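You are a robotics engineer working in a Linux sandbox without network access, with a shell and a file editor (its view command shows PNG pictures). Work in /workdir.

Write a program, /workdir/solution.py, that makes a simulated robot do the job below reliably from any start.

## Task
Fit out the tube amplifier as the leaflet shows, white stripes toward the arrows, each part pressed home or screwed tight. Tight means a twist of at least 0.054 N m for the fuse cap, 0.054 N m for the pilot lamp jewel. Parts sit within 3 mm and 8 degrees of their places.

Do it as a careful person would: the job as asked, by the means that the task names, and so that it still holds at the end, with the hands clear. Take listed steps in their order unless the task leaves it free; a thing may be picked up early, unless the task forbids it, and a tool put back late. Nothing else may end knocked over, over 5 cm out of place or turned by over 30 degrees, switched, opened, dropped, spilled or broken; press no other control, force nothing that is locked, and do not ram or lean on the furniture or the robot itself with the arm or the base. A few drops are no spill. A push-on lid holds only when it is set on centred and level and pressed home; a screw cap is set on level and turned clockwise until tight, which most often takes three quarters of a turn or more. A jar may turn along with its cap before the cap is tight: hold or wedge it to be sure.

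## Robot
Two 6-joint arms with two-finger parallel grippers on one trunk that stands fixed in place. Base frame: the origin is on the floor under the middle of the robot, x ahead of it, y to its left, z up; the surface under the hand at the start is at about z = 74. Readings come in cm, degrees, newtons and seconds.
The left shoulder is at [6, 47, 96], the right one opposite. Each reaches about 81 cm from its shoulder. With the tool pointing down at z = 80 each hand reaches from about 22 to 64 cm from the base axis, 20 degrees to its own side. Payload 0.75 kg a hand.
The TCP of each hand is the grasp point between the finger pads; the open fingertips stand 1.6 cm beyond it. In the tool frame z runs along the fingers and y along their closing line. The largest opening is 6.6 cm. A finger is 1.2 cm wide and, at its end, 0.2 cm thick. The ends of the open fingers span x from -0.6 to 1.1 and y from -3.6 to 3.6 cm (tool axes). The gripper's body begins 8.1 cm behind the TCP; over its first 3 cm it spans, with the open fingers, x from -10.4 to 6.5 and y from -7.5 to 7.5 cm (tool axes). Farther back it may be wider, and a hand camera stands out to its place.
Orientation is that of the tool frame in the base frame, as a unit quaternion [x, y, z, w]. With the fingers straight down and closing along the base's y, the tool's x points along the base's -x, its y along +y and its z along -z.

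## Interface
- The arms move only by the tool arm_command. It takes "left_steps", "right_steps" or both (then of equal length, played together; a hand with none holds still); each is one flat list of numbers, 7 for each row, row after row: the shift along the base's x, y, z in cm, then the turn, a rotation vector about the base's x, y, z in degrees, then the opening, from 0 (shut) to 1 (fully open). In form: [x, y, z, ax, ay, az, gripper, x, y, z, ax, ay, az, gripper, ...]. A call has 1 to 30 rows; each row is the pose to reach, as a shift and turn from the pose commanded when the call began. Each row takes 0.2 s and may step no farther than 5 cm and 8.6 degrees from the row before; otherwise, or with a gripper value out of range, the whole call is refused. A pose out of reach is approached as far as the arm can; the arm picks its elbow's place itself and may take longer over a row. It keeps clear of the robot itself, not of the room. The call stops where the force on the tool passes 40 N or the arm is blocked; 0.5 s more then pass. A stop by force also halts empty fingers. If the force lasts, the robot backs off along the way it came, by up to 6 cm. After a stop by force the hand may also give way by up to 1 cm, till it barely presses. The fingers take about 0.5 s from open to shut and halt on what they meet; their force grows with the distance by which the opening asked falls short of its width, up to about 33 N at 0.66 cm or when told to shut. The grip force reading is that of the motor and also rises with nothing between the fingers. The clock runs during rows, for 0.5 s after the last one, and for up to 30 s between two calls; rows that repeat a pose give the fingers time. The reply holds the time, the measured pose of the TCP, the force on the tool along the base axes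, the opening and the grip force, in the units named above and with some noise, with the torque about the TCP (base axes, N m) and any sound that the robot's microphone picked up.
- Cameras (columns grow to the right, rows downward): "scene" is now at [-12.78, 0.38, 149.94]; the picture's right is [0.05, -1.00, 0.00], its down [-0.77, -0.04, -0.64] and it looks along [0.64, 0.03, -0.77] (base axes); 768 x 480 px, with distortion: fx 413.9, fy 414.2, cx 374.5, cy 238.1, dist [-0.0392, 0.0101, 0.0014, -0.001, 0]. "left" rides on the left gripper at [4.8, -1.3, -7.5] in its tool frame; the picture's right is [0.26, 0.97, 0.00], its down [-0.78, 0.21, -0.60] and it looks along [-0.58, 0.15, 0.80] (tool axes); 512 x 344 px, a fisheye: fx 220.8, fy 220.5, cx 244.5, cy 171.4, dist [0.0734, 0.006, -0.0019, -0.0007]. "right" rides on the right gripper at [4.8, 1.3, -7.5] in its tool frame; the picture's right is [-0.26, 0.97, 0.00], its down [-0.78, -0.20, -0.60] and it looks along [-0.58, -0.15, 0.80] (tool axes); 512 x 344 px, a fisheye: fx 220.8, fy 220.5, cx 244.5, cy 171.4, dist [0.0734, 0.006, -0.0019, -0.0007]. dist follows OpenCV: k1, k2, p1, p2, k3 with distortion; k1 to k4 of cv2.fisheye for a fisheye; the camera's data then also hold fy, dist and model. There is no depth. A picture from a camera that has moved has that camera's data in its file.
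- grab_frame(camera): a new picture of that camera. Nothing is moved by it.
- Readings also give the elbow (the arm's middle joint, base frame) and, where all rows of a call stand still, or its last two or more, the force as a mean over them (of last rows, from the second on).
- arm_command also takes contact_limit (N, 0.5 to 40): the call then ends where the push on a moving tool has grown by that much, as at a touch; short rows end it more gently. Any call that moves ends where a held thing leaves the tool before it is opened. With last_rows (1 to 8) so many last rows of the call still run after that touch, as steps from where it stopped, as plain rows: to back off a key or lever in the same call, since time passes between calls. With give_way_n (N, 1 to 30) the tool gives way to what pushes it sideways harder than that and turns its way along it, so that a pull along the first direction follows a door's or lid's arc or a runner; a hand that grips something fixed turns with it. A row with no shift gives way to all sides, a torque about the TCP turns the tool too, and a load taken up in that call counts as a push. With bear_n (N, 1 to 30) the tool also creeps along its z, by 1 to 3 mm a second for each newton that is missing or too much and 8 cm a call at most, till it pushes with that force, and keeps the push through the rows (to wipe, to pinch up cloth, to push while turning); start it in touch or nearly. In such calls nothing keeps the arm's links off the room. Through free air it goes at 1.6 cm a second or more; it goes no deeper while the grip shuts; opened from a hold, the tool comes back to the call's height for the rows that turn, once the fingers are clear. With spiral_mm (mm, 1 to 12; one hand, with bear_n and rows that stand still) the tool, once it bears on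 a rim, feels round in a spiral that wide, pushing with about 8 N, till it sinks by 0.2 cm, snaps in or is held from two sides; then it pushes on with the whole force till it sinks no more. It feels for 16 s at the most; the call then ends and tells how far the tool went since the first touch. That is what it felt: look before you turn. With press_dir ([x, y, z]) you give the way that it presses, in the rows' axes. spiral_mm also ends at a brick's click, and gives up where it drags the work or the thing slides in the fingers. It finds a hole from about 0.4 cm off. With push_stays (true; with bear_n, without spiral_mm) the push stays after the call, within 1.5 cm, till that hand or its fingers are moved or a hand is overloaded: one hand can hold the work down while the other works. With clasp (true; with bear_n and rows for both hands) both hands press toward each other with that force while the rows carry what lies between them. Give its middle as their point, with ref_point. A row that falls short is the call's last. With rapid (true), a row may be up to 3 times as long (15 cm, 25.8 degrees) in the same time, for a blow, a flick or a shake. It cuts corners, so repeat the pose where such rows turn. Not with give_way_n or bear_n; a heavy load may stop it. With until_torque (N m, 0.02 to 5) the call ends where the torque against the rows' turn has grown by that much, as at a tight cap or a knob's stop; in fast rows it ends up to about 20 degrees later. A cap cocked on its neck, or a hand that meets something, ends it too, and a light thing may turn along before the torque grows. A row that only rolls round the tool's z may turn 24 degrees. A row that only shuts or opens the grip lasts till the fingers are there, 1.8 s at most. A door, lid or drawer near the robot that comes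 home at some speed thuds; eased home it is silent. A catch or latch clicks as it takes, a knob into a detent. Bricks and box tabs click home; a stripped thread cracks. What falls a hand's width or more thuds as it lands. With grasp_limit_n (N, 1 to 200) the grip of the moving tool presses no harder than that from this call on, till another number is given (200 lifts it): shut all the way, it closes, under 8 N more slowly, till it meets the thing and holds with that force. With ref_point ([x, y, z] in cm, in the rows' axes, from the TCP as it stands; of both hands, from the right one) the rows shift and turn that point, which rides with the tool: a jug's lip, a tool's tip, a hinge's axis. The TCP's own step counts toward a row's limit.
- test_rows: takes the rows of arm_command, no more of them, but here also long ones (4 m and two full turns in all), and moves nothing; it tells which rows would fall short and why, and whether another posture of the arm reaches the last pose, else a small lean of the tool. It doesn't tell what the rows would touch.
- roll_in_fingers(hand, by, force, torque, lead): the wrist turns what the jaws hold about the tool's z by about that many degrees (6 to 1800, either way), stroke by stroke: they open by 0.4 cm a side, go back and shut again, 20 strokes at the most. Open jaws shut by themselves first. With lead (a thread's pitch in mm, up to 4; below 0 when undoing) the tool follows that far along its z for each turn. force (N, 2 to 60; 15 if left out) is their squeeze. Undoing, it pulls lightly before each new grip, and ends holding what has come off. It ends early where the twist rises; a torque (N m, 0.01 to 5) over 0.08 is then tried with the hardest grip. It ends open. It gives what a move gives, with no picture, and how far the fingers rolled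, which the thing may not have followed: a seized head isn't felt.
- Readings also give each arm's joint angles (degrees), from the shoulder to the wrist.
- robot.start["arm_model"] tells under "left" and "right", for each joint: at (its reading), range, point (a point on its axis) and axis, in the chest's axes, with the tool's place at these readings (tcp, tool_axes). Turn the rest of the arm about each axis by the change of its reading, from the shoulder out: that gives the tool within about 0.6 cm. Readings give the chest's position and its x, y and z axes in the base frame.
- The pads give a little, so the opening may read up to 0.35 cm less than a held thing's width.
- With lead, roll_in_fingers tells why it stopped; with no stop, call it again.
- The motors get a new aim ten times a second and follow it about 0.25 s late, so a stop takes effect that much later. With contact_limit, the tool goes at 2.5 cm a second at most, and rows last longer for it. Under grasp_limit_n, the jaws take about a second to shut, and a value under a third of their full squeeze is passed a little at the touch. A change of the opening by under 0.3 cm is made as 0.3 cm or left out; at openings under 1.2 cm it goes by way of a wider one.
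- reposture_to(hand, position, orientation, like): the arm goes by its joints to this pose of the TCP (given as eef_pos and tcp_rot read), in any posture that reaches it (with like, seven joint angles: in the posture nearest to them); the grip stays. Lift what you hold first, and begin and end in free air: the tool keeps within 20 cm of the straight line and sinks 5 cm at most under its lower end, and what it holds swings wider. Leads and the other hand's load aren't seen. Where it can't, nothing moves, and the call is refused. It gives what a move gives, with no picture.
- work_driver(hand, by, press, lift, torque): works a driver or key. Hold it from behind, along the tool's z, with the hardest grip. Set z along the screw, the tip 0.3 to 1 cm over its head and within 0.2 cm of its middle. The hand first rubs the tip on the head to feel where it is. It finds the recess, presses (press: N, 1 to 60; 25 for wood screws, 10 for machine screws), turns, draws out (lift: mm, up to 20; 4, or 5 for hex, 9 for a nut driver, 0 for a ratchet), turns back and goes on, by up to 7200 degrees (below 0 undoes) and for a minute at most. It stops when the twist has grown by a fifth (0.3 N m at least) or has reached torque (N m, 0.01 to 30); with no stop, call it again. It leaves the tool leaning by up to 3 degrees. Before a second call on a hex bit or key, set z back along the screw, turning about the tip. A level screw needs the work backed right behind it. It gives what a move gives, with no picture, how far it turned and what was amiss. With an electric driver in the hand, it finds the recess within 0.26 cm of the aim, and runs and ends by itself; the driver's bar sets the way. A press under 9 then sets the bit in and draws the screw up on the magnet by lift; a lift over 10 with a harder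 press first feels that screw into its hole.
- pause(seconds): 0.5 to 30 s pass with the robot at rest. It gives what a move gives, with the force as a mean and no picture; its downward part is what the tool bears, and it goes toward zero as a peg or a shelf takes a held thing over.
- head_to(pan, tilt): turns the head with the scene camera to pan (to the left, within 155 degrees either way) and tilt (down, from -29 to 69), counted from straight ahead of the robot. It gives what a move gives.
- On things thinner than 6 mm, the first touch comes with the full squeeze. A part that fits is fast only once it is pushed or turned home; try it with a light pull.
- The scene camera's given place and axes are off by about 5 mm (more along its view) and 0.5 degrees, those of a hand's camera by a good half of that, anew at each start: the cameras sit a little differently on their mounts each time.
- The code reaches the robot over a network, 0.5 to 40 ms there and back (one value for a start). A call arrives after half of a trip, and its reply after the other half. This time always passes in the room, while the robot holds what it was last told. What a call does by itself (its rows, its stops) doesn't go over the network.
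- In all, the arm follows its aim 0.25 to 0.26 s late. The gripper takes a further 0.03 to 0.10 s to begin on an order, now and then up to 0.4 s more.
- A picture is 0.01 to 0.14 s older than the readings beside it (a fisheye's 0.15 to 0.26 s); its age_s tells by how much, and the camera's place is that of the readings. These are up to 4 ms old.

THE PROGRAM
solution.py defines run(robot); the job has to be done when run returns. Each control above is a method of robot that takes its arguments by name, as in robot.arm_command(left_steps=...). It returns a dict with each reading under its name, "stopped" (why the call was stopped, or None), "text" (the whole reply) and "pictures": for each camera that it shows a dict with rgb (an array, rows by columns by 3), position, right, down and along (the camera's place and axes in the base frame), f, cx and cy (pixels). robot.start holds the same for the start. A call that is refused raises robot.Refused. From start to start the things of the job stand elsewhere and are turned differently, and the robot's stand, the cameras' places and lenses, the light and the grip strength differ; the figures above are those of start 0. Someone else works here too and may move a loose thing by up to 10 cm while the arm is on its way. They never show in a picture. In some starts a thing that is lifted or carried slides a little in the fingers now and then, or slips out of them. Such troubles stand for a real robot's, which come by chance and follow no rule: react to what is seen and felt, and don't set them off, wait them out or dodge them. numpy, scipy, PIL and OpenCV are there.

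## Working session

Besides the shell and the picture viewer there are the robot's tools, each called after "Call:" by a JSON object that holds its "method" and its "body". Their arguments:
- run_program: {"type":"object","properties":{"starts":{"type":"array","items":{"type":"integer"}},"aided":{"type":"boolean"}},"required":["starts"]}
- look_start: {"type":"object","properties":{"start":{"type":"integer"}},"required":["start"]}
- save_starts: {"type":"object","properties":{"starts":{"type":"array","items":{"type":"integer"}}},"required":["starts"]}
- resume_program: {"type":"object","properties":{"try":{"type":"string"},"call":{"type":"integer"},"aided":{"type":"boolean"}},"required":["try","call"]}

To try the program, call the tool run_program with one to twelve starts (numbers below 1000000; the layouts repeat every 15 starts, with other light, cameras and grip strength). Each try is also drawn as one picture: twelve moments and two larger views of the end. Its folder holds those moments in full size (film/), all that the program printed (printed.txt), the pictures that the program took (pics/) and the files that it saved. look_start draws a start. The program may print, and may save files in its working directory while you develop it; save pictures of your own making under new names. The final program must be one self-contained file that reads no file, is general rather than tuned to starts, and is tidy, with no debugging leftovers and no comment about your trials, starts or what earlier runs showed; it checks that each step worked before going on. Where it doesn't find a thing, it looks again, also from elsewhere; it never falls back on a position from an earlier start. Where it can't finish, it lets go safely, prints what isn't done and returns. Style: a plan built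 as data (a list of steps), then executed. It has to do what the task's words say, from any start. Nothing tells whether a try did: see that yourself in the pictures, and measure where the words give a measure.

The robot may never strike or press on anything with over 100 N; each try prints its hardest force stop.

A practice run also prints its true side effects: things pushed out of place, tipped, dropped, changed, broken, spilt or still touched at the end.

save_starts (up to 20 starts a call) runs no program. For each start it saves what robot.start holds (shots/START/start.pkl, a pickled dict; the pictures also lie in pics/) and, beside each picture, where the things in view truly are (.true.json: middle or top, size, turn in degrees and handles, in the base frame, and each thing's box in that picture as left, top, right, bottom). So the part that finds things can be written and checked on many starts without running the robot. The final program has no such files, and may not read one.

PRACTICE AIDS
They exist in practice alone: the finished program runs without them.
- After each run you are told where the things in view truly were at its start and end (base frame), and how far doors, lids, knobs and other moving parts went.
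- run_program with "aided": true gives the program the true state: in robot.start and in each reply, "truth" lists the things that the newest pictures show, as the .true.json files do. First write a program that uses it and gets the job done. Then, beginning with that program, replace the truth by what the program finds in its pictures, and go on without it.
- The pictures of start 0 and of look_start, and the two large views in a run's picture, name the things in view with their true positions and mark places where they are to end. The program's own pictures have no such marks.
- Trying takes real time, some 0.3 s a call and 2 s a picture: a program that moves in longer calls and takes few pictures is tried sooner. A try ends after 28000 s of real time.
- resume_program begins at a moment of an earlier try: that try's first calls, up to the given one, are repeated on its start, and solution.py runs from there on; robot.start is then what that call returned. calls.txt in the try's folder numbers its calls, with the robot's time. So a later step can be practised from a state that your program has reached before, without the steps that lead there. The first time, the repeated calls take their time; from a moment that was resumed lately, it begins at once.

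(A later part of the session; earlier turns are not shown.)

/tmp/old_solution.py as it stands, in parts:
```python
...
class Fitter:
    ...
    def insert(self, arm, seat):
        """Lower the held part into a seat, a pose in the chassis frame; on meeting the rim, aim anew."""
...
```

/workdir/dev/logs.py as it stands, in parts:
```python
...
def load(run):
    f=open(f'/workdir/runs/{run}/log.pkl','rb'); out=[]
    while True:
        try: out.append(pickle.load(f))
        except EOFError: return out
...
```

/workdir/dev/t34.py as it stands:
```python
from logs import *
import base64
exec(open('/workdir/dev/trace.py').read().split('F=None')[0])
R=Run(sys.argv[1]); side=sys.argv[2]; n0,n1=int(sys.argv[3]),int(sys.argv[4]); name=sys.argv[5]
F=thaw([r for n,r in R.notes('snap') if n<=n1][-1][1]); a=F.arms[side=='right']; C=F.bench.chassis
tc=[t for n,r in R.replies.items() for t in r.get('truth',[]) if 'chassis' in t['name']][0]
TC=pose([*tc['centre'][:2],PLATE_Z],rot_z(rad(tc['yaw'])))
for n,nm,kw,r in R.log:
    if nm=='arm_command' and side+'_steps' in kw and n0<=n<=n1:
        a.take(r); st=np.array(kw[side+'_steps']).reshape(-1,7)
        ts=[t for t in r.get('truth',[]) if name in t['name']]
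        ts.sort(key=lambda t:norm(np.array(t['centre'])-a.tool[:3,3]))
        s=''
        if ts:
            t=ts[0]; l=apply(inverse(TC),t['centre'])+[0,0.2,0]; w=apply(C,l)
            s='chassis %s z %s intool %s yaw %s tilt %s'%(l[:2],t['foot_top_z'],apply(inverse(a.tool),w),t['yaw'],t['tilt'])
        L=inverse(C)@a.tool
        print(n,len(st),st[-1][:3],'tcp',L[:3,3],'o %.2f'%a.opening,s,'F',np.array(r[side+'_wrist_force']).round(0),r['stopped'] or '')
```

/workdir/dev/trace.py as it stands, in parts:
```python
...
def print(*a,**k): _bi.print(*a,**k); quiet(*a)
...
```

```bash
cd /workdir; sed -n '/^\[8[6-9]\]/,/^\[118\]/p' runs/037_start88/trace.txt | cut -c1-200 | head -30; python3 dev/t34.py 037_start88 right 90 99 capac | cut -c1-230; python3 - <<'E'
import sys; sys.path.insert(0,'/workdir/dev')
from logs import *
for run,n in (('037_start88',96),('034_start82',233)):
    for k,nm,kw,r in load(run):
        if k in (n-1,n) and nm=='arm_command':
            st=np.array(kw['right_steps']).reshape(-1,7); print(k,r['clock'],r['right_eef_pos'],r['right_finger_force']); print(st[:8])
E
```

```text
[86]  END fit 0.65 [-0.04  0.01  0.2 ] tilt 1.0 marks None TRUE d [ 0.06 -0.16  0.  ] yaw -3 tilt 1
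[86] ===== capacitor (12.2, -4.4)
[86] choose right [ 64.28 -39.75  74.8 ] cost 0.9 h 7.4 lean 12 head -66 turn 67 sure 10.0 views 0 
[88]  locate 1 True 0.79 [ 64.28 -39.75] TRUE d [ 0.06 -0.16  0.  ] yaw -67 tilt 0
[90]  locate 1 True 0.77 [ 64.25 -39.75] TRUE d [ 0.06 -0.13  0.  ] yaw -67 tilt 0
[90]  locate 2 True 0.74 [ 64.26 -39.74] TRUE d [ 0.07 -0.14  0.  ] yaw -67 tilt 0
[93]  lower h -0.09 off [-0.06  0.01] rot [-0.2  0.4 -0.2] F [4.8, 0.2, 5.6]
[94]  took opening 3.38 of 3.42 pad off [-0.08  0.01 -0.13]
   [96] stopped in row 6 (right hand): the held thing left the tool; the commanded pose is now the measured one
fit: the right arm was stopped: stopped in row 6 (right hand): the held thing left the tool; the commanded pose is now the measured one
[102] survey 19 [52.11 -1.72] [('shield', [30.8, 24.5]), ('shield', [36.1, 21.0]), ('shield', [39.0, 27.5]), ('knob', [43.2, -34.3]), ('knob', [50.4, -36.4]), ('knob', [34.5, -13.9]), ('fuse c', [43.3
[102] ===== capacitor (12.2, -4.4)
[106] choose right [ 64.54 -39.65  74.8 ] cost 3.2 h 5.8 lean -6 head -90 turn 64 sure 14.6 views 2 
[109]  locate 1 True 0.75 [ 64.41 -39.71] TRUE d [ 0.01 -0.09  0.  ] yaw -63 tilt 0
[112]  locate 1 True 0.65 [ 64.39 -39.71] TRUE d [-0.   -0.07  0.  ] yaw -63 tilt 0
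[112]  locate 2 True 0.65 [ 64.4  -39.73] TRUE d [-0.01 -0.07  0.  ] yaw -63 tilt 0
[114]  lower h -0.12 off [-0.03 -0.04] rot [ 0.  -0.   0.1] F [9.2, 0.8, 4.0]
[115]  took opening 3.38 of 3.42 pad off [-0.14 -0.03 -0.09]
[118]   stripe 0 turn 0 sure 14.6
91 3 [-0.15 -0.03 -0.3 ] tcp [38.79 10.17  4.25] o 4.65 chassis [38.68 10.19] z [74.8, 83.7] intool [1.06 0.08 4.53] yaw -154.0 tilt 0 F [-6. -1.  3.] 
92 3 [-0.    0.13 -0.45] tcp [38.68 10.17  4.  ] o 4.65 chassis [38.68 10.19] z [74.8, 83.7] intool [0.91 0.05 4.31] yaw -154.0 tilt 0 F [ 6. -0.  5.] 
93 3 [ 0.01  0.   -0.36] tcp [38.67 10.11  3.55] o 4.65 chassis [38.68 10.19] z [74.8, 83.7] intool [0.79 0.1  3.87] yaw -154.0 tilt 0 F [5. 0. 6.] 
94 4 [0. 0. 0.] tcp [38.67 10.09  3.51] o 3.38 chassis [38.68 10.19] z [74.8, 83.7] intool [0.75 0.12 3.74] yaw -154.0 tilt 0 F [-17.  -3.   4.] 
95 9 [0.58 0.04 6.11] tcp [38.55 10.23  6.46] o 3.38 chassis [38.48 10.3 ] z [77.7, 86.7] intool [0.81 0.12 3.77] yaw -154.0 tilt 1 F [-4. -0. -9.] 
96 27 [-16.37  25.5    2.76] tcp [37.85  9.76 12.8 ] o 0.00 chassis [38.59 10.39] z [74.8, 83.7] intool [ 1.69  0.58 13.12] yaw -150.0 tilt 0 F [-18.  -4.  -2.] stopped in row 6 (right hand): the held thing left the tool; the comm
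97 2 [0. 0. 0.] tcp [37.85  9.76 12.8 ] o 0.00 chassis [38.59 10.39] z [74.8, 83.7] intool [ 1.69  0.57 13.12] yaw -150.0 tilt 0 F [-14.  -2.  -0.] 
98 4 [0. 0. 0.] tcp [37.85  9.85 12.78] o 1.21 chassis [38.59 10.39] z [74.8, 83.7] intool [ 1.7   0.5  13.09] yaw -150.0 tilt 0 F [-28.  -5.  -5.] 
99 20 [-41.88 -11.34  10.96] tcp [ 47.96 -32.44  24.32] o 1.21 chassis [38.59 10.39] z [74.8, 83.7] intool [-42.37  12.47  24.15] yaw -150.0 tilt 0 F [ 8. -0.  6.] 
95 145.8 [64.19, -39.84, 85.99] 32.3
[[ 0.69  0.05  2.8   0.63 -2.83 -0.02  0.  ]
 [ 0.69  0.05  2.8   0.63 -2.83 -0.02  0.  ]
 [ 0.72  0.07  3.71  0.71 -3.13  0.04  0.  ]
 [ 0.69  0.06  4.31  0.72 -3.13  0.09  0.  ]
 [ 0.65  0.05  4.91  0.73 -3.13  0.13  0.  ]
 [ 0.62  0.05  5.51  0.73 -3.13  0.17  0.  ]
 [ 0.58  0.04  6.11  0.72 -3.13  0.22  0.  ]
 [ 0.58  0.04  6.11  0.72 -3.13  0.22  0.  ]]
96 148.1 [63.71, -39.17, 92.34] 26.2
[[ 0.02  0.1   1.97  0.35  0.17  0.22  0.  ]
 [-0.27  0.03  1.26 -0.14  2.75  0.4   0.  ]
 [-0.29 -0.06  3.26 -0.38  2.71  0.59  0.  ]
 [-0.29 -0.06  3.26 -0.38  2.71  0.59  0.  ]
 [-0.99  0.91  5.55 -0.09  1.65  2.88  0.  ]
 [-1.87  1.84  7.78  0.19  0.58  5.16  0.  ]
 [-3.72  3.37  9.83  0.15  0.56  9.54  0.  ]
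 [-5.83  4.81 11.67  0.1   0.54 14.04  0.  ]]
232 364.8 [62.44, -41.3, 86.46] 33.2
[[ 0.1   0.08  0.03 -0.14  0.07  0.4   0.  ]
 [ 0.1   0.08  0.03 -0.14  0.07  0.4   0.  ]
 [ 0.14  0.09  0.92 -0.1  -0.22  0.4   0.  ]
 [ 0.1   0.08  1.52 -0.11 -0.22  0.39  0.  ]
 [ 0.07  0.07  2.12 -0.12 -0.23  0.38  0.  ]
 [ 0.04  0.06  2.72 -0.13 -0.23  0.36  0.  ]
 [ 0.01  0.05  3.32 -0.14 -0.23  0.35  0.  ]
 [ 0.01  0.05  3.32 -0.14 -0.23  0.35  0.  ]]
233 366.7 [62.4, -41.3, 94.27] 23.1
[[-0.17 -0.03  1.91  0.11  0.25 -0.32  0.  ]
 [-0.28 -0.05  3.92  0.09  0.25 -0.37  0.  ]
 [-0.39 -0.08  5.92  0.08  0.24 -0.43  0.  ]
 [-0.5  -0.11  7.92  0.06  0.24 -0.49  0.  ]
 [-0.62 -0.14  9.92  0.05  0.24 -0.56  0.  ]
 [-0.74 -0.16 11.92  0.05  0.24 -0.63  0.  ]
 [-0.74 -0.16 11.92  0.05  0.24 -0.63  0.  ]
 [-1.45  2.88 11.37 -0.22  0.77  4.02  0.  ]]
```

```bash
cd /workdir && ls && cat build.sh && wc -l src/*.py
```

```text
build.sh
dev
pics
runs
shots
solution.py
src
start0
v
#!/bin/bash
# usage: build.sh [experiment.py]  -> dev build ; build.sh final -> final
cd /workdir
if [ "$1" = final ]; then cat src/*.py > solution.py; else cat src/*.py "$@" dev/harness.py > solution.py; fi
cat src/*.py > dev/lib.py
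python3 -c "import ast;ast.parse(open('solution.py').read())"
  169 src/10_base.py
  151 src/20_chassis.py
  346 src/25_parts.py
  287 src/30_arm.py
   88 src/40_room.py
  166 src/50_bench.py
  185 src/60_planning.py
  489 src/70_fitter.py
   41 src/80_plan.py
 1922 total
```

```bash
cd /workdir && cat src/70_fitter.py
```

```text
# ---------------------------------------------------------------- doing the job

PARKED = (22.0, 51.0, 105.0)
HEAD_VIEWS = [(0, 48), (18, 52), (-18, 52), (0, 38)]  # pan and tilt in degrees
CALIBRATION_VIEWS = [  # the left tool's place in the chassis frame, its heading and lean in degrees
    ((-10, -6, 15), -20, 10), ((-8, -7, 12), -55, 5), ((-4, -9, 11), -45, 35), ((-13, -6, 12), 10, 30),
    ((-16, -4, 12), -30, -10), ((-15, -6, 11), -75, 20), ((-8, -9, 9), -10, 10), ((-12, -8, 15), -35, 40)]
SEARCH_VIEWS = [((28, 34, 99), 0), ((30, 12, 99), 0), ((46, 36, 101), 0), ((48, 30, 101), -50)]  # place, heading
STRIPE_HEADINGS = rad(np.arange(-150, 151, 15))
SURE_STRIPE = 9.0  # log-odds
HOPS = 2 * [(0, 0), (0, 0), (-1, 0), (0, 0), (1, 0), (0, 1), (0, -1)]  # where a part is aimed, try after try
FIRM, SLID = (0.08, 0.08, 0.8), (0.45, 6.0)  # how far a part may have slid (cm) and tilted (degrees) in the fingers
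COAXING_FORCE, PRESS_FORCE = 15.0, 35.0
TIGHT = 0.06  # N m: by so much the twist has to grow
SCREW_TURNS = (3.0, 7.0)  # the least and the most that the hand turns,
SCREW_SQUEEZE = (12.0, 22.0)  # and how hard it grips by then; the fingers slip at about 0.01 N m for each newton
FEELING_STEP = rad(21)  # the twist is read this often, as it rises and falls with the facets of a cap
ROLLED_OFF = 0.4  # how far the fingers may roll aside on a cap before they grip it afresh


@dataclass
class Load:
    """A part in a hand: its pose in the tool frame as first known and as last seen, and where it came from."""
    part: Part
    grip: Grip
    taken: np.ndarray
    held: np.ndarray
    origin: np.ndarray

    @property
    def foot(self):
        return self.held[:3, 3]


def attempt(robot, action, *arguments):
    """Carry out an action; False, with the reason printed, if it doesn't work out."""
    try:
        action(*arguments)
    except (Trouble, robot.Refused) as trouble:
        print(f"{action.__name__}: {trouble}")
        return False
    return True


def checked(moved, arm):
    if not moved:
        raise Trouble(f"the {arm.side} arm was stopped: {arm.reply['stopped']}")


def upright(frame):
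    return pose(frame[:3, 3], rot_z(yaw_of(frame)))


class Fitter:
    """The robot at the bench."""

    def __init__(self, robot):
        self.robot, self.bench = robot, Bench()
        self.arms = [Arm(robot, side) for side in SHOULDERS]
        self.head_error = np.eye(4)  # how the scene camera sits otherwise than it is said to
        self.loads = {}
        self.attempts = []  # the moves made so far for the seat in hand

    # ------------------------------------------------------------ getting about

    def other(self, arm):
        return self.arms[arm is self.arms[0]]

    def travel(self, arm, goal, opening=None):
        """Bring the tool, with what it holds, to a pose from above. The fingers move only once it has risen."""
        load, change = self.loads.get(arm), (opening or arm.opening) - arm.opening
        points = hand_points(*arm.opening + np.linspace(0, change, int(abs(change) + 1.7)))
        if load:
            points = np.vstack([points, apply(load.held, hull_points(load.part.kind))])
        up, onward = find_way(arm, self.bench.room(load and load.part, self.other(arm)), goal, points)
        if up and abs(change) > 0.3:
            checked(arm.follow(up), arm)
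            up = []
        checked(arm.follow(up + onward, 2, opening), arm)

    def lift(self, arm, height):
        checked(arm.line_to(raised(arm.tool, height), pace=0.7), arm)

    def park(self, arm):
        goal = tool_pose(np.multiply(PARKED, [1, arm.sign, 1]), 0)
        if norm(arm.tool[:3, 3] - goal[:3, 3]) > 5:
            self.travel(arm, goal)
        if arm.was_stopped:
            arm.swing_to(arm.joints)

    def clear_for(self, arm):
        self.park(self.other(arm))
        if arm.was_stopped and arm not in self.loads:
            self.park(arm)

    # ------------------------------------------------------------ looking round

    def scene(self, pan, tilt):
        self.robot.head_to(pan=pan, tilt=tilt)
        picture = Picture(self.robot.grab_frame(camera="scene")["pictures"]["scene"])
        picture.pose = picture.pose @ self.head_error
        return picture

    def set_up(self):
        """Find the chassis, and calibrate the arms and the scene camera on it."""
        bench, views = self.bench, []
        for arm in self.arms:
            arm.swing_to(arm.joints_for(tool_pose(np.multiply(PARKED, [1, arm.sign, 1]), 0)))
        for view in HEAD_VIEWS:
            scene = self.scene(*view)
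            scene_fix = find_chassis(scene)
            if scene_fix is not None:
                break
        else:
            raise Trouble("the chassis is not to be seen")
        bench.chassis = level_chassis(scene, scene_fix)
        for arm in self.arms:
            home, count = arm.tool, 0
            arm.line_to(tool_pose([42, 24 * arm.sign, 99], 0, rad(15)))
            for place, heading, lean in CALIBRATION_VIEWS:
                tool = tool_pose(apply(bench.chassis, np.multiply(place, [arm.sign, 1, 1])),
                                 arm.sign * rad(heading), rad(lean))
                while arm.joints_for(tool) is None:
                    tool[:2, 3] += 0.02 * (SHOULDERS[arm.side] - tool[:3, 3])[:2]
                checked(arm.line_to(tool), arm)
                picture = arm.look()
                fix = fix_on_chassis(picture, inverse(bench.chassis) @ picture.pose, 1.0, rad(3), 2.0 if count else 3.5)
                if fix is not None:
                    views.append((arm, picture.joints, fix))
                    bench.chassis, count = calibrate(views, bench.chassis), count + 1
            arm.line_to(raised(arm.tool, 4), home)
            if count < 5:
                raise Trouble(f"the {arm.side} hand's camera can't make out the chassis")
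        self.head_error = inverse(scene.pose) @ bench.chassis @ scene_fix.camera

    def survey(self):
        """Look for the parts that are not fitted yet: with the head, and if need be with the hands."""
        bench = self.bench
        for arm in self.arms:
            self.park(arm)
        bench.parts = [part for part in bench.parts if part.fitted or part.kind not in LOOSE_PARTS]
        for view in HEAD_VIEWS:
            picture = self.scene(*view)
            fix = fix_on_chassis(picture, inverse(bench.chassis) @ picture.pose, 0.3, rad(0.4), others=bench.parts)
            if fix is not None:
                picture.pose = bench.chassis @ fix.camera
            if bench.search(picture):
                return
        for arm, (place, heading) in itertools.product(self.arms, SEARCH_VIEWS):
            self.clear_for(arm)
            self.travel(arm, tool_pose(np.multiply(place, [1, arm.sign, 1]), arm.sign * rad(heading), rad(-10)))
            if bench.search(arm.look()):
                return

    def inspect(self, arm, part):
        """Look at a part from ever new sides till its stripe is found; its neighbours' are noted on the way."""
        room, (radius, low, high) = self.bench.room(), part.kind.stripe
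        views = {heading: vantage(arm, room, part.place + rot_z(heading) @ [-radius - 0.1, 0, (low + high) / 2],
                                  heading, (12, 14, 16, 18, 21), (42, 52, 32, 62))
                 for heading in STRIPE_HEADINGS if part.certainty < SURE_STRIPE and heading not in part.viewed}
        views = {heading: tool for heading, tool in views.items() if tool is not None}
        while views and part.certainty < SURE_STRIPE:
            part.viewed.append(max(views, key=part.worth_of_view))
            self.travel(arm, views.pop(part.viewed[-1]), FULL_OPENING)
            picture = arm.look()
            for other in self.bench.waiting(part.kind):
                if self.bench.locate(other, [picture], 0.3):
                    other.frame = other.frame @ other.sight_stripe(other.frame, picture, self.bench.others(other))

    # ------------------------------------------------------------ taking and holding a part

    def take(self, arm, part, grip):
        """Grip a standing part."""
        bench = self.bench
        self.travel(arm, raised(grip.tool(part.place), grip.clear), grip.opening)
        pictures = [arm.look()]
        if not bench.locate(part, pictures, 0.5):
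            bench.doubt(part)
            raise Trouble(f"the {part.kind.name} is not where it was")
        tool = grip.tool(part.place)
        arm.settle(raised(tool, grip.clear - 0.5), grip.pad, across=0.25, height=0.6, tries=3)
        checked(arm.line_to(raised(tool, 1.0), pace=0.8), arm)
        pictures.append(arm.look())
        if not (bench.locate(part, pictures[1:], 0.15, 0.28) and bench.locate(part, pictures, 0.1, 0.28)):
            raise Trouble(f"the {part.kind.name} is not between the fingers")
        tool = grip.tool(part.place)
        arm.settle(raised(tool, 0.8), grip.pad, across=0.15, height=0.45, tries=3)
        arm.lower(tool, grip.pad, step=0.45)
        arm.settle(tool, grip.pad, across=0.12, height=0.2, tries=3)
        held = self.close_on(arm, part.frame, grip)
        self.loads[arm] = Load(part, grip, held, held, upright(arm.tool @ held))

    @staticmethod
    def close_on(arm, frame, grip):
        """Shut the fingers on a part that has this pose; tells its pose in the tool frame, as they centre it."""
        arm.shut()
        if not -0.5 < arm.opening - grip.width < 0.3:
            raise Trouble(f"the fingers did not close on the {grip.kind.name}")
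        held = inverse(arm.tool) @ frame
        held[1, 3] = 0.0
        held[:3, :3] = rot_vec(np.cross(held[:3, 2], held[:3, 2] * [1, 0, 1])) @ held[:3, :3]
        return held

    def fit_load(self, arm, pictures):
        """The held part's pose and how well it fits the pictures, and whether it has slid in the fingers."""
        load, across = self.loads[arm], arm.tool[:3, 1]
        kind, views = load.part.kind, [picture.carried_to(arm.tool) for picture in pictures]
        if kind is FUSE:
            for view in views:
                view.hands = []  # the rough outline of the fingers would cover its upper cap

        def fit(held, ahead, along, tilt):
            guess = arm.tool @ held
            onward, foot = np.cross(across, guess[:3, 2]), guess[:3, 3] - apply(arm.tool, load.grip.pad)
            freedom = ([np.r_[shift, 0, 0, 0] for shift in (0.1 * across, ahead * onward, along * guess[:3, 2])]
                       + tilts(foot, rad(tilt) * across, rad(0.7) * onward))
            return fit_part(kind, guess, views, freedom, self.bench.others(load.part))

        firm = fit(load.taken, *FIRM)
        starts = [load.taken, load.held] + [load.taken @ pose(-sunk * UP) for sunk in (0.8, 1.6, 2.4)
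                                            if sunk < kind.height - load.grip.height]
        slid = max((fit(held, min(0.25, kind.radius / 3), *SLID) for held in starts), key=lambda entry: entry[1])
        return (*slid, True) if slid[1] > firm[1] + 0.06 else (*firm, False)

    def view_load(self, arm):
        """See how the part lies in the hand. Tells where the chassis is seen."""
        load, pictures = self.loads[arm], [arm.look()]
        frame, score, slid = self.fit_load(arm, pictures)
        while (slid or score < 0.3) and len(pictures) < 3:  # only what stays the same against a new background counts
            self.lift(arm, 0.6)
            pictures.append(arm.look())
            frame, score, slid = self.fit_load(arm, pictures)
        if score < 0.22:
            raise Trouble(f"the {load.part.kind.name} is not to be seen in the hand")
        load.held = inverse(arm.tool) @ frame
        if load.part.kind.stripe:
            turn = load.part.sight_stripe(frame, pictures[-1], self.bench.others(load.part), held=True)
            load.taken, load.held, load.origin = load.taken @ turn, load.held @ turn, load.origin @ turn
        return self.bench.chassis_in(pictures[-1])

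    def let_go(self, arm):
        """Open the fingers and rise clear of the part, which stays as it stands."""
        load = self.loads.pop(arm)
        load.part.frame = upright(arm.tool @ load.held)
        arm.open_to(load.grip.opening)
        self.lift(arm, load.grip.clear)

    def enter(self, arm, hole, depth, push=0.0):
        """Lower the held part into a hole of this depth, helped by a push (N); on meeting the rim, aim anew.

        hole gives the part's pose in it from where the chassis is seen. Tells that pose.
        """
        load, chassis = self.loads[arm], self.bench.chassis
        kind = load.part.kind

        def aim():
            tool = hole(chassis) @ inverse(load.held)
            if arm.joints_for(tool) is None or self.bench.room(load.part).clearance(tool, load.grip.width) < -0.3:
                raise Trouble(f"the {kind.name} can't be set in with this grip")
            return tool

        for _ in range(3):
            self.clear_for(arm)
            self.travel(arm, raised(aim(), depth + 2.5))
            chassis = self.view_load(arm)
            if norm(difference(aim(), arm.tool)[3:]) < rad(12):
                break
        pushes = 0
        for hop in HOPS:
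            checked(arm.line_to(raised(aim(), depth + 1.6), pace=0.5), arm)
            arm.settle(raised(aim(), depth + 1.3), load.foot, across=0.2, tries=2)
            chassis = self.view_load(arm)
            tool = pose(0.13 * rot_z(load.grip.heading) @ [*hop, 0]) @ aim()
            if norm(difference(tool, arm.tool)[3:]) > rad(2):
                checked(arm.line_to(raised(tool, depth + 1.6), pace=0.5), arm)
            arm.settle(raised(tool, depth + 0.9), load.foot, tries=8)
            height = arm.lower(tool, load.foot, depth, max(0.35, depth / 10))
            if push and 0.52 * depth < height < depth + 0.1 and norm(arm.aside_of(tool, load.foot)) < 0.25:
                arm.press(load.foot, push)
                height, pushes = arm.height_over(tool, load.foot), pushes + 1
            if height < 0.52 * depth and norm(arm.aside_of(tool, load.foot)) < 0.6:
                return hole(chassis)
            arm.relax()
            self.lift(arm, depth + 1.0 - height)
            if pushes > 3:
                break
        raise Trouble(f"the {kind.name} does not find its seat")

    def put_back(self, arm):
        """Stand the held part where it came from: in its hole in the rack, or on the table."""
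        load = self.loads[arm]
        depth = 0.0 if load.part.rack is None else RACK_Z - load.part.kind.stand
        self.clear_for(arm)
        if norm(apply(arm.tool, load.foot) - load.origin[:3, 3]) < 0.5 * depth:
            arm.lower(load.origin @ inverse(load.held), load.foot, depth)
        elif not (depth and attempt(self.robot, self.enter, arm, lambda _: load.origin, depth)):
            tool = load.origin @ inverse(load.taken if depth else load.held)
            self.travel(arm, raised(tool, depth + 2))
            arm.lower(raised(tool, -0.2), load.foot)
        arm.relax()
        self.let_go(arm)
        load.part.frame[2, 3] = load.part.kind.stand
        load.part.doubt_stripe()

    def turn_in_place(self, arm, angle):
        """Turn the held part where it stands, and let go of it."""
        load = self.loads[arm]
        axis, start = pose(load.origin[:3, 3]), arm.tool
        turns = [axis @ pose(turn=rot_z(turn)) @ inverse(axis) for turn in np.linspace(0, angle, 30)]
        checked(arm.line_to(*[turn @ start for turn in turns], pace=1.4, push=2), arm)
        load.origin = turns[-1] @ load.origin
        self.put_back(arm)

    # ------------------------------------------------------------ fastening a part

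    def press_home(self, arm, seat):
        """Press the held part till it snaps in. If it doesn't, draw it upright; then let it right itself."""
        load = self.loads[arm]
        kind, grip = load.part.kind, load.grip
        for failures in range(5):
            if arm.heard_snap:
                return
            if failures:
                tool = seat @ inverse(load.held)
                arm.settle(raised(tool, arm.height_over(tool, load.foot)), load.foot, tries=3)
            if failures > 1:
                off = self.fit_load(arm, [arm.look()])[0][:3, 3] - seat[:3, 3]
                if norm(off[:2]) > 0.35 or not -0.3 < off[2] < 0.35 * (kind.rim - kind.home) + 0.15:
                    break
                frame = raised(upright(seat), 0.1)
                arm.open_to(grip.opening)
                arm.line_to(frame @ inverse(load.taken), pace=0.5)
                arm.settle(frame @ inverse(load.taken), grip.pad, across=0.1, height=0.3)
                load.held = self.close_on(arm, frame, grip)
            arm.press(load.foot, PRESS_FORCE)
        if not arm.heard_snap:
            raise Trouble(f"the {kind.name} does not snap in")

    def screw_down(self, arm, seat):
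        """Turn the held part clockwise, stroke by stroke, till the fingers slip on it; False if no twist builds up."""
        load = self.loads[arm]
        load.grip.heading = yaw_of(arm.tool) + np.pi
        grip, foot, room = load.grip, seat[:3, 3] - 0.5 * load.part.kind.short * UP, self.bench.room(load.part)
        first, last = (stroke_end(arm, room, grip, foot, way) for way in (1, -1))
        start, turns, felt = 0.0, 0.0, np.zeros((0, 2))
        for stroke in range(150):
            arm.shut(np.interp(turns, SCREW_TURNS, SCREW_SQUEEZE))
            on_part, gripped, reached = abs(arm.opening - grip.width) < 0.3, arm.tool, start
            stops = np.linspace(start, last, int((start - last) / FEELING_STEP) + 2 + stroke % 2)[1:]
            for reached in stops if on_part else []:
                before = arm.tool
                moved = arm.line_to(grip.tool(foot, reached), push=3)
                turns += wrap(yaw_of(before) - yaw_of(arm.tool)) / (2 * np.pi)
                felt = np.vstack([felt, (turns, arm.twist)])
                if not moved or norm(arm.aside_of(gripped, grip.pad)) > ROLLED_OFF:
                    break
            arm.relax()
            if turns > SCREW_TURNS[0]:
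                free, late = felt[felt[:, 0] < 1.2, 1], felt[felt[:, 0] > turns - 0.7, 1]
                if late.mean() - free.mean() > TIGHT:
                    return True
            if turns > SCREW_TURNS[1]:
                break
            arm.open_to(grip.opening)
            arm.line_to(*[grip.tool(foot, turn) for turn in np.arange(first, reached - 0.01, -rad(6))[::-1]])
            arm.settle(grip.tool(foot, first), grip.pad, across=0.1, height=0.12, tries=4)
            start = first
        return False

    def see_in_seat(self, arm, part, seat):
        """Where a hand's camera sees a seat of the chassis, the part's pose in it, and whether it is there at all."""
        picture, kind = arm.look(), part.kind
        seen = self.bench.chassis_in(picture) @ seat
        play = rad(3 if kind.rocks else 1) * np.eye(3)[:2]
        frame, score = fit_part(kind, seen, [picture], shifts(0.04, 0.04, 0.15) + tilts(-1.4 * UP, *play),
                                self.bench.others(part), PLATE_Z + kind.rim if kind is FUSE else 0.0)
        return seen, frame, score > 0.3

    def straighten(self, arm, seat):
        """Draw the held part upright in its seat."""
        load = self.loads[arm]
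        for _ in range(5):
            seen, frame, there = self.see_in_seat(arm, load.part, seat)
            if not there or norm(frame[:2, 2]) < rad(1.2):
                return
            load.held = inverse(arm.tool) @ frame
            arm.settle(seen @ inverse(load.held), apply(load.held, load.grip.height * UP), across=0.06, tries=3)
            arm.relax()

    def check(self, arm, part, seat):
        """See that a part sits in its seat; if the first look leaves doubt, look again from elsewhere."""
        if self.see_in_seat(arm, part, seat)[2]:
            return
        for heading in rad([-45, 0, -90, 45]) * arm.sign:
            tool = vantage(arm, self.bench.room(), part.place + part.kind.height * UP, heading, (12, 15), (62, 52, 72))
            if tool is not None:
                self.clear_for(arm)
                self.travel(arm, tool)
                if self.see_in_seat(arm, part, seat)[2]:
                    return
        self.bench.parts.remove(part)
        raise Trouble(f"the {part.kind.name} is not to be seen in its seat")

    # ------------------------------------------------------------ one part from start to end

    def choose(self, kind, seat):
        """The arm and the move by which a part of this kind gets to its seat most easily."""
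        bench, best = self.bench, (None, Move(np.inf, None, None, 0))
        parts = bench.waiting(kind)
        if not parts:
            raise Trouble(f"no {kind.name} is to be seen")
        for arm in sorted(self.arms, key=lambda arm: norm(SHOULDERS[arm.side] - parts[0].place)):
            if best[1].cost < np.inf:
                break
            self.clear_for(arm)
            for part in parts if kind.stripe else []:
                self.inspect(arm, part)
            at_seat = grip_costs(arm, bench.room(), kind, raised(seat, kind.short)[:3, 3])
            if kind.fastening == "screw":
                at_seat = with_strokes(at_seat)
            if kind.stripe:
                at_seat = at_seat + blindness(arm, seat)
            for part in parts:
                at_part = grip_costs(arm, bench.room(part), kind, part.place) + self.misgivings(part)
                best = min(best, (arm, plan_move(part, at_part, at_seat, seat)), key=lambda entry: entry[1].cost)
        if best[0] is None:
            raise Trouble(f"no {kind.name} can be brought to its place")
        return best

    def misgivings(self, part):
        """Costs by lean and heading for a part with a doubtful stripe, and for grips like those that failed."""
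        costs = 0.5 * max(0, SURE_STRIPE - part.certainty) if part.kind.stripe else 0.0
        for place, grip in self.attempts:
            if norm(place - part.place) < 2:
                unlike = ((LEANS[:, None] - grip.lean) / rad(12)) ** 2 + (wrap(HEADINGS - grip.heading) / rad(20)) ** 2
                costs = costs + 1 + 3 * np.exp(-unlike)
        return costs

    def fetch(self, kind, seat):
        """Take a part for a seat, turning it first if need be. Tells the arm, and the yaw that it gets there."""
        for _ in range(4):
            arm, move = self.choose(kind, seat)
            self.attempts.append((move.part.place, move.grip))
            self.take(arm, move.part, move.grip)
            if not move.in_place:
                self.lift(arm, 3.0)
                return arm, yaw_of(seat) if kind.stripe else yaw_of(move.part.frame) + move.turn
            self.turn_in_place(arm, move.turn)
            self.attempts.pop()
        raise Trouble(f"the {kind.name} can't be turned to suit")

    def fit(self, kind, spot):
        """Fit a part of a kind at a spot of the chassis."""
        chassis = self.bench.chassis
        arm, yaw = self.fetch(kind, chassis @ pose([*spot[:2], kind.home]))
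        load, seat = self.loads[arm], pose([*spot[:2], kind.home], rot_z(yaw - yaw_of(chassis)))
        arm.sounds.clear()
        seen = self.enter(arm, lambda chassis: chassis @ raised(seat, kind.short),
                          kind.rim - kind.home - kind.short, COAXING_FORCE * (kind.fastening == "snap"))
        if kind.fastening == "snap":
            self.press_home(arm, seen)
        if kind.rocks:
            self.straighten(arm, seat)
        slack = kind.fastening == "screw" and not self.screw_down(arm, seen)
        self.let_go(arm)
        load.part.frame, load.part.fitted = chassis @ seat, True
        self.check(arm, load.part, seat)
        if slack:
            raise Trouble(f"the {kind.name} does not get tight")
        self.attempts.clear()

    def free_hands(self):
        """Put back what the hands hold, and open them."""
        for arm in self.arms:
            if arm.grip == 0:
                arm.relax()
            if arm in self.loads and arm.opening > 0.5 * self.loads[arm].grip.width:
                self.lift(arm, 2)
                self.put_back(arm)
            elif arm.grip == 0:
                if arm in self.loads:
                    self.loads.pop(arm).part.doubt_stripe()
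                arm.open_to(arm.opening + 1.2)

    def recover(self):
        self.free_hands()
        self.survey()
```

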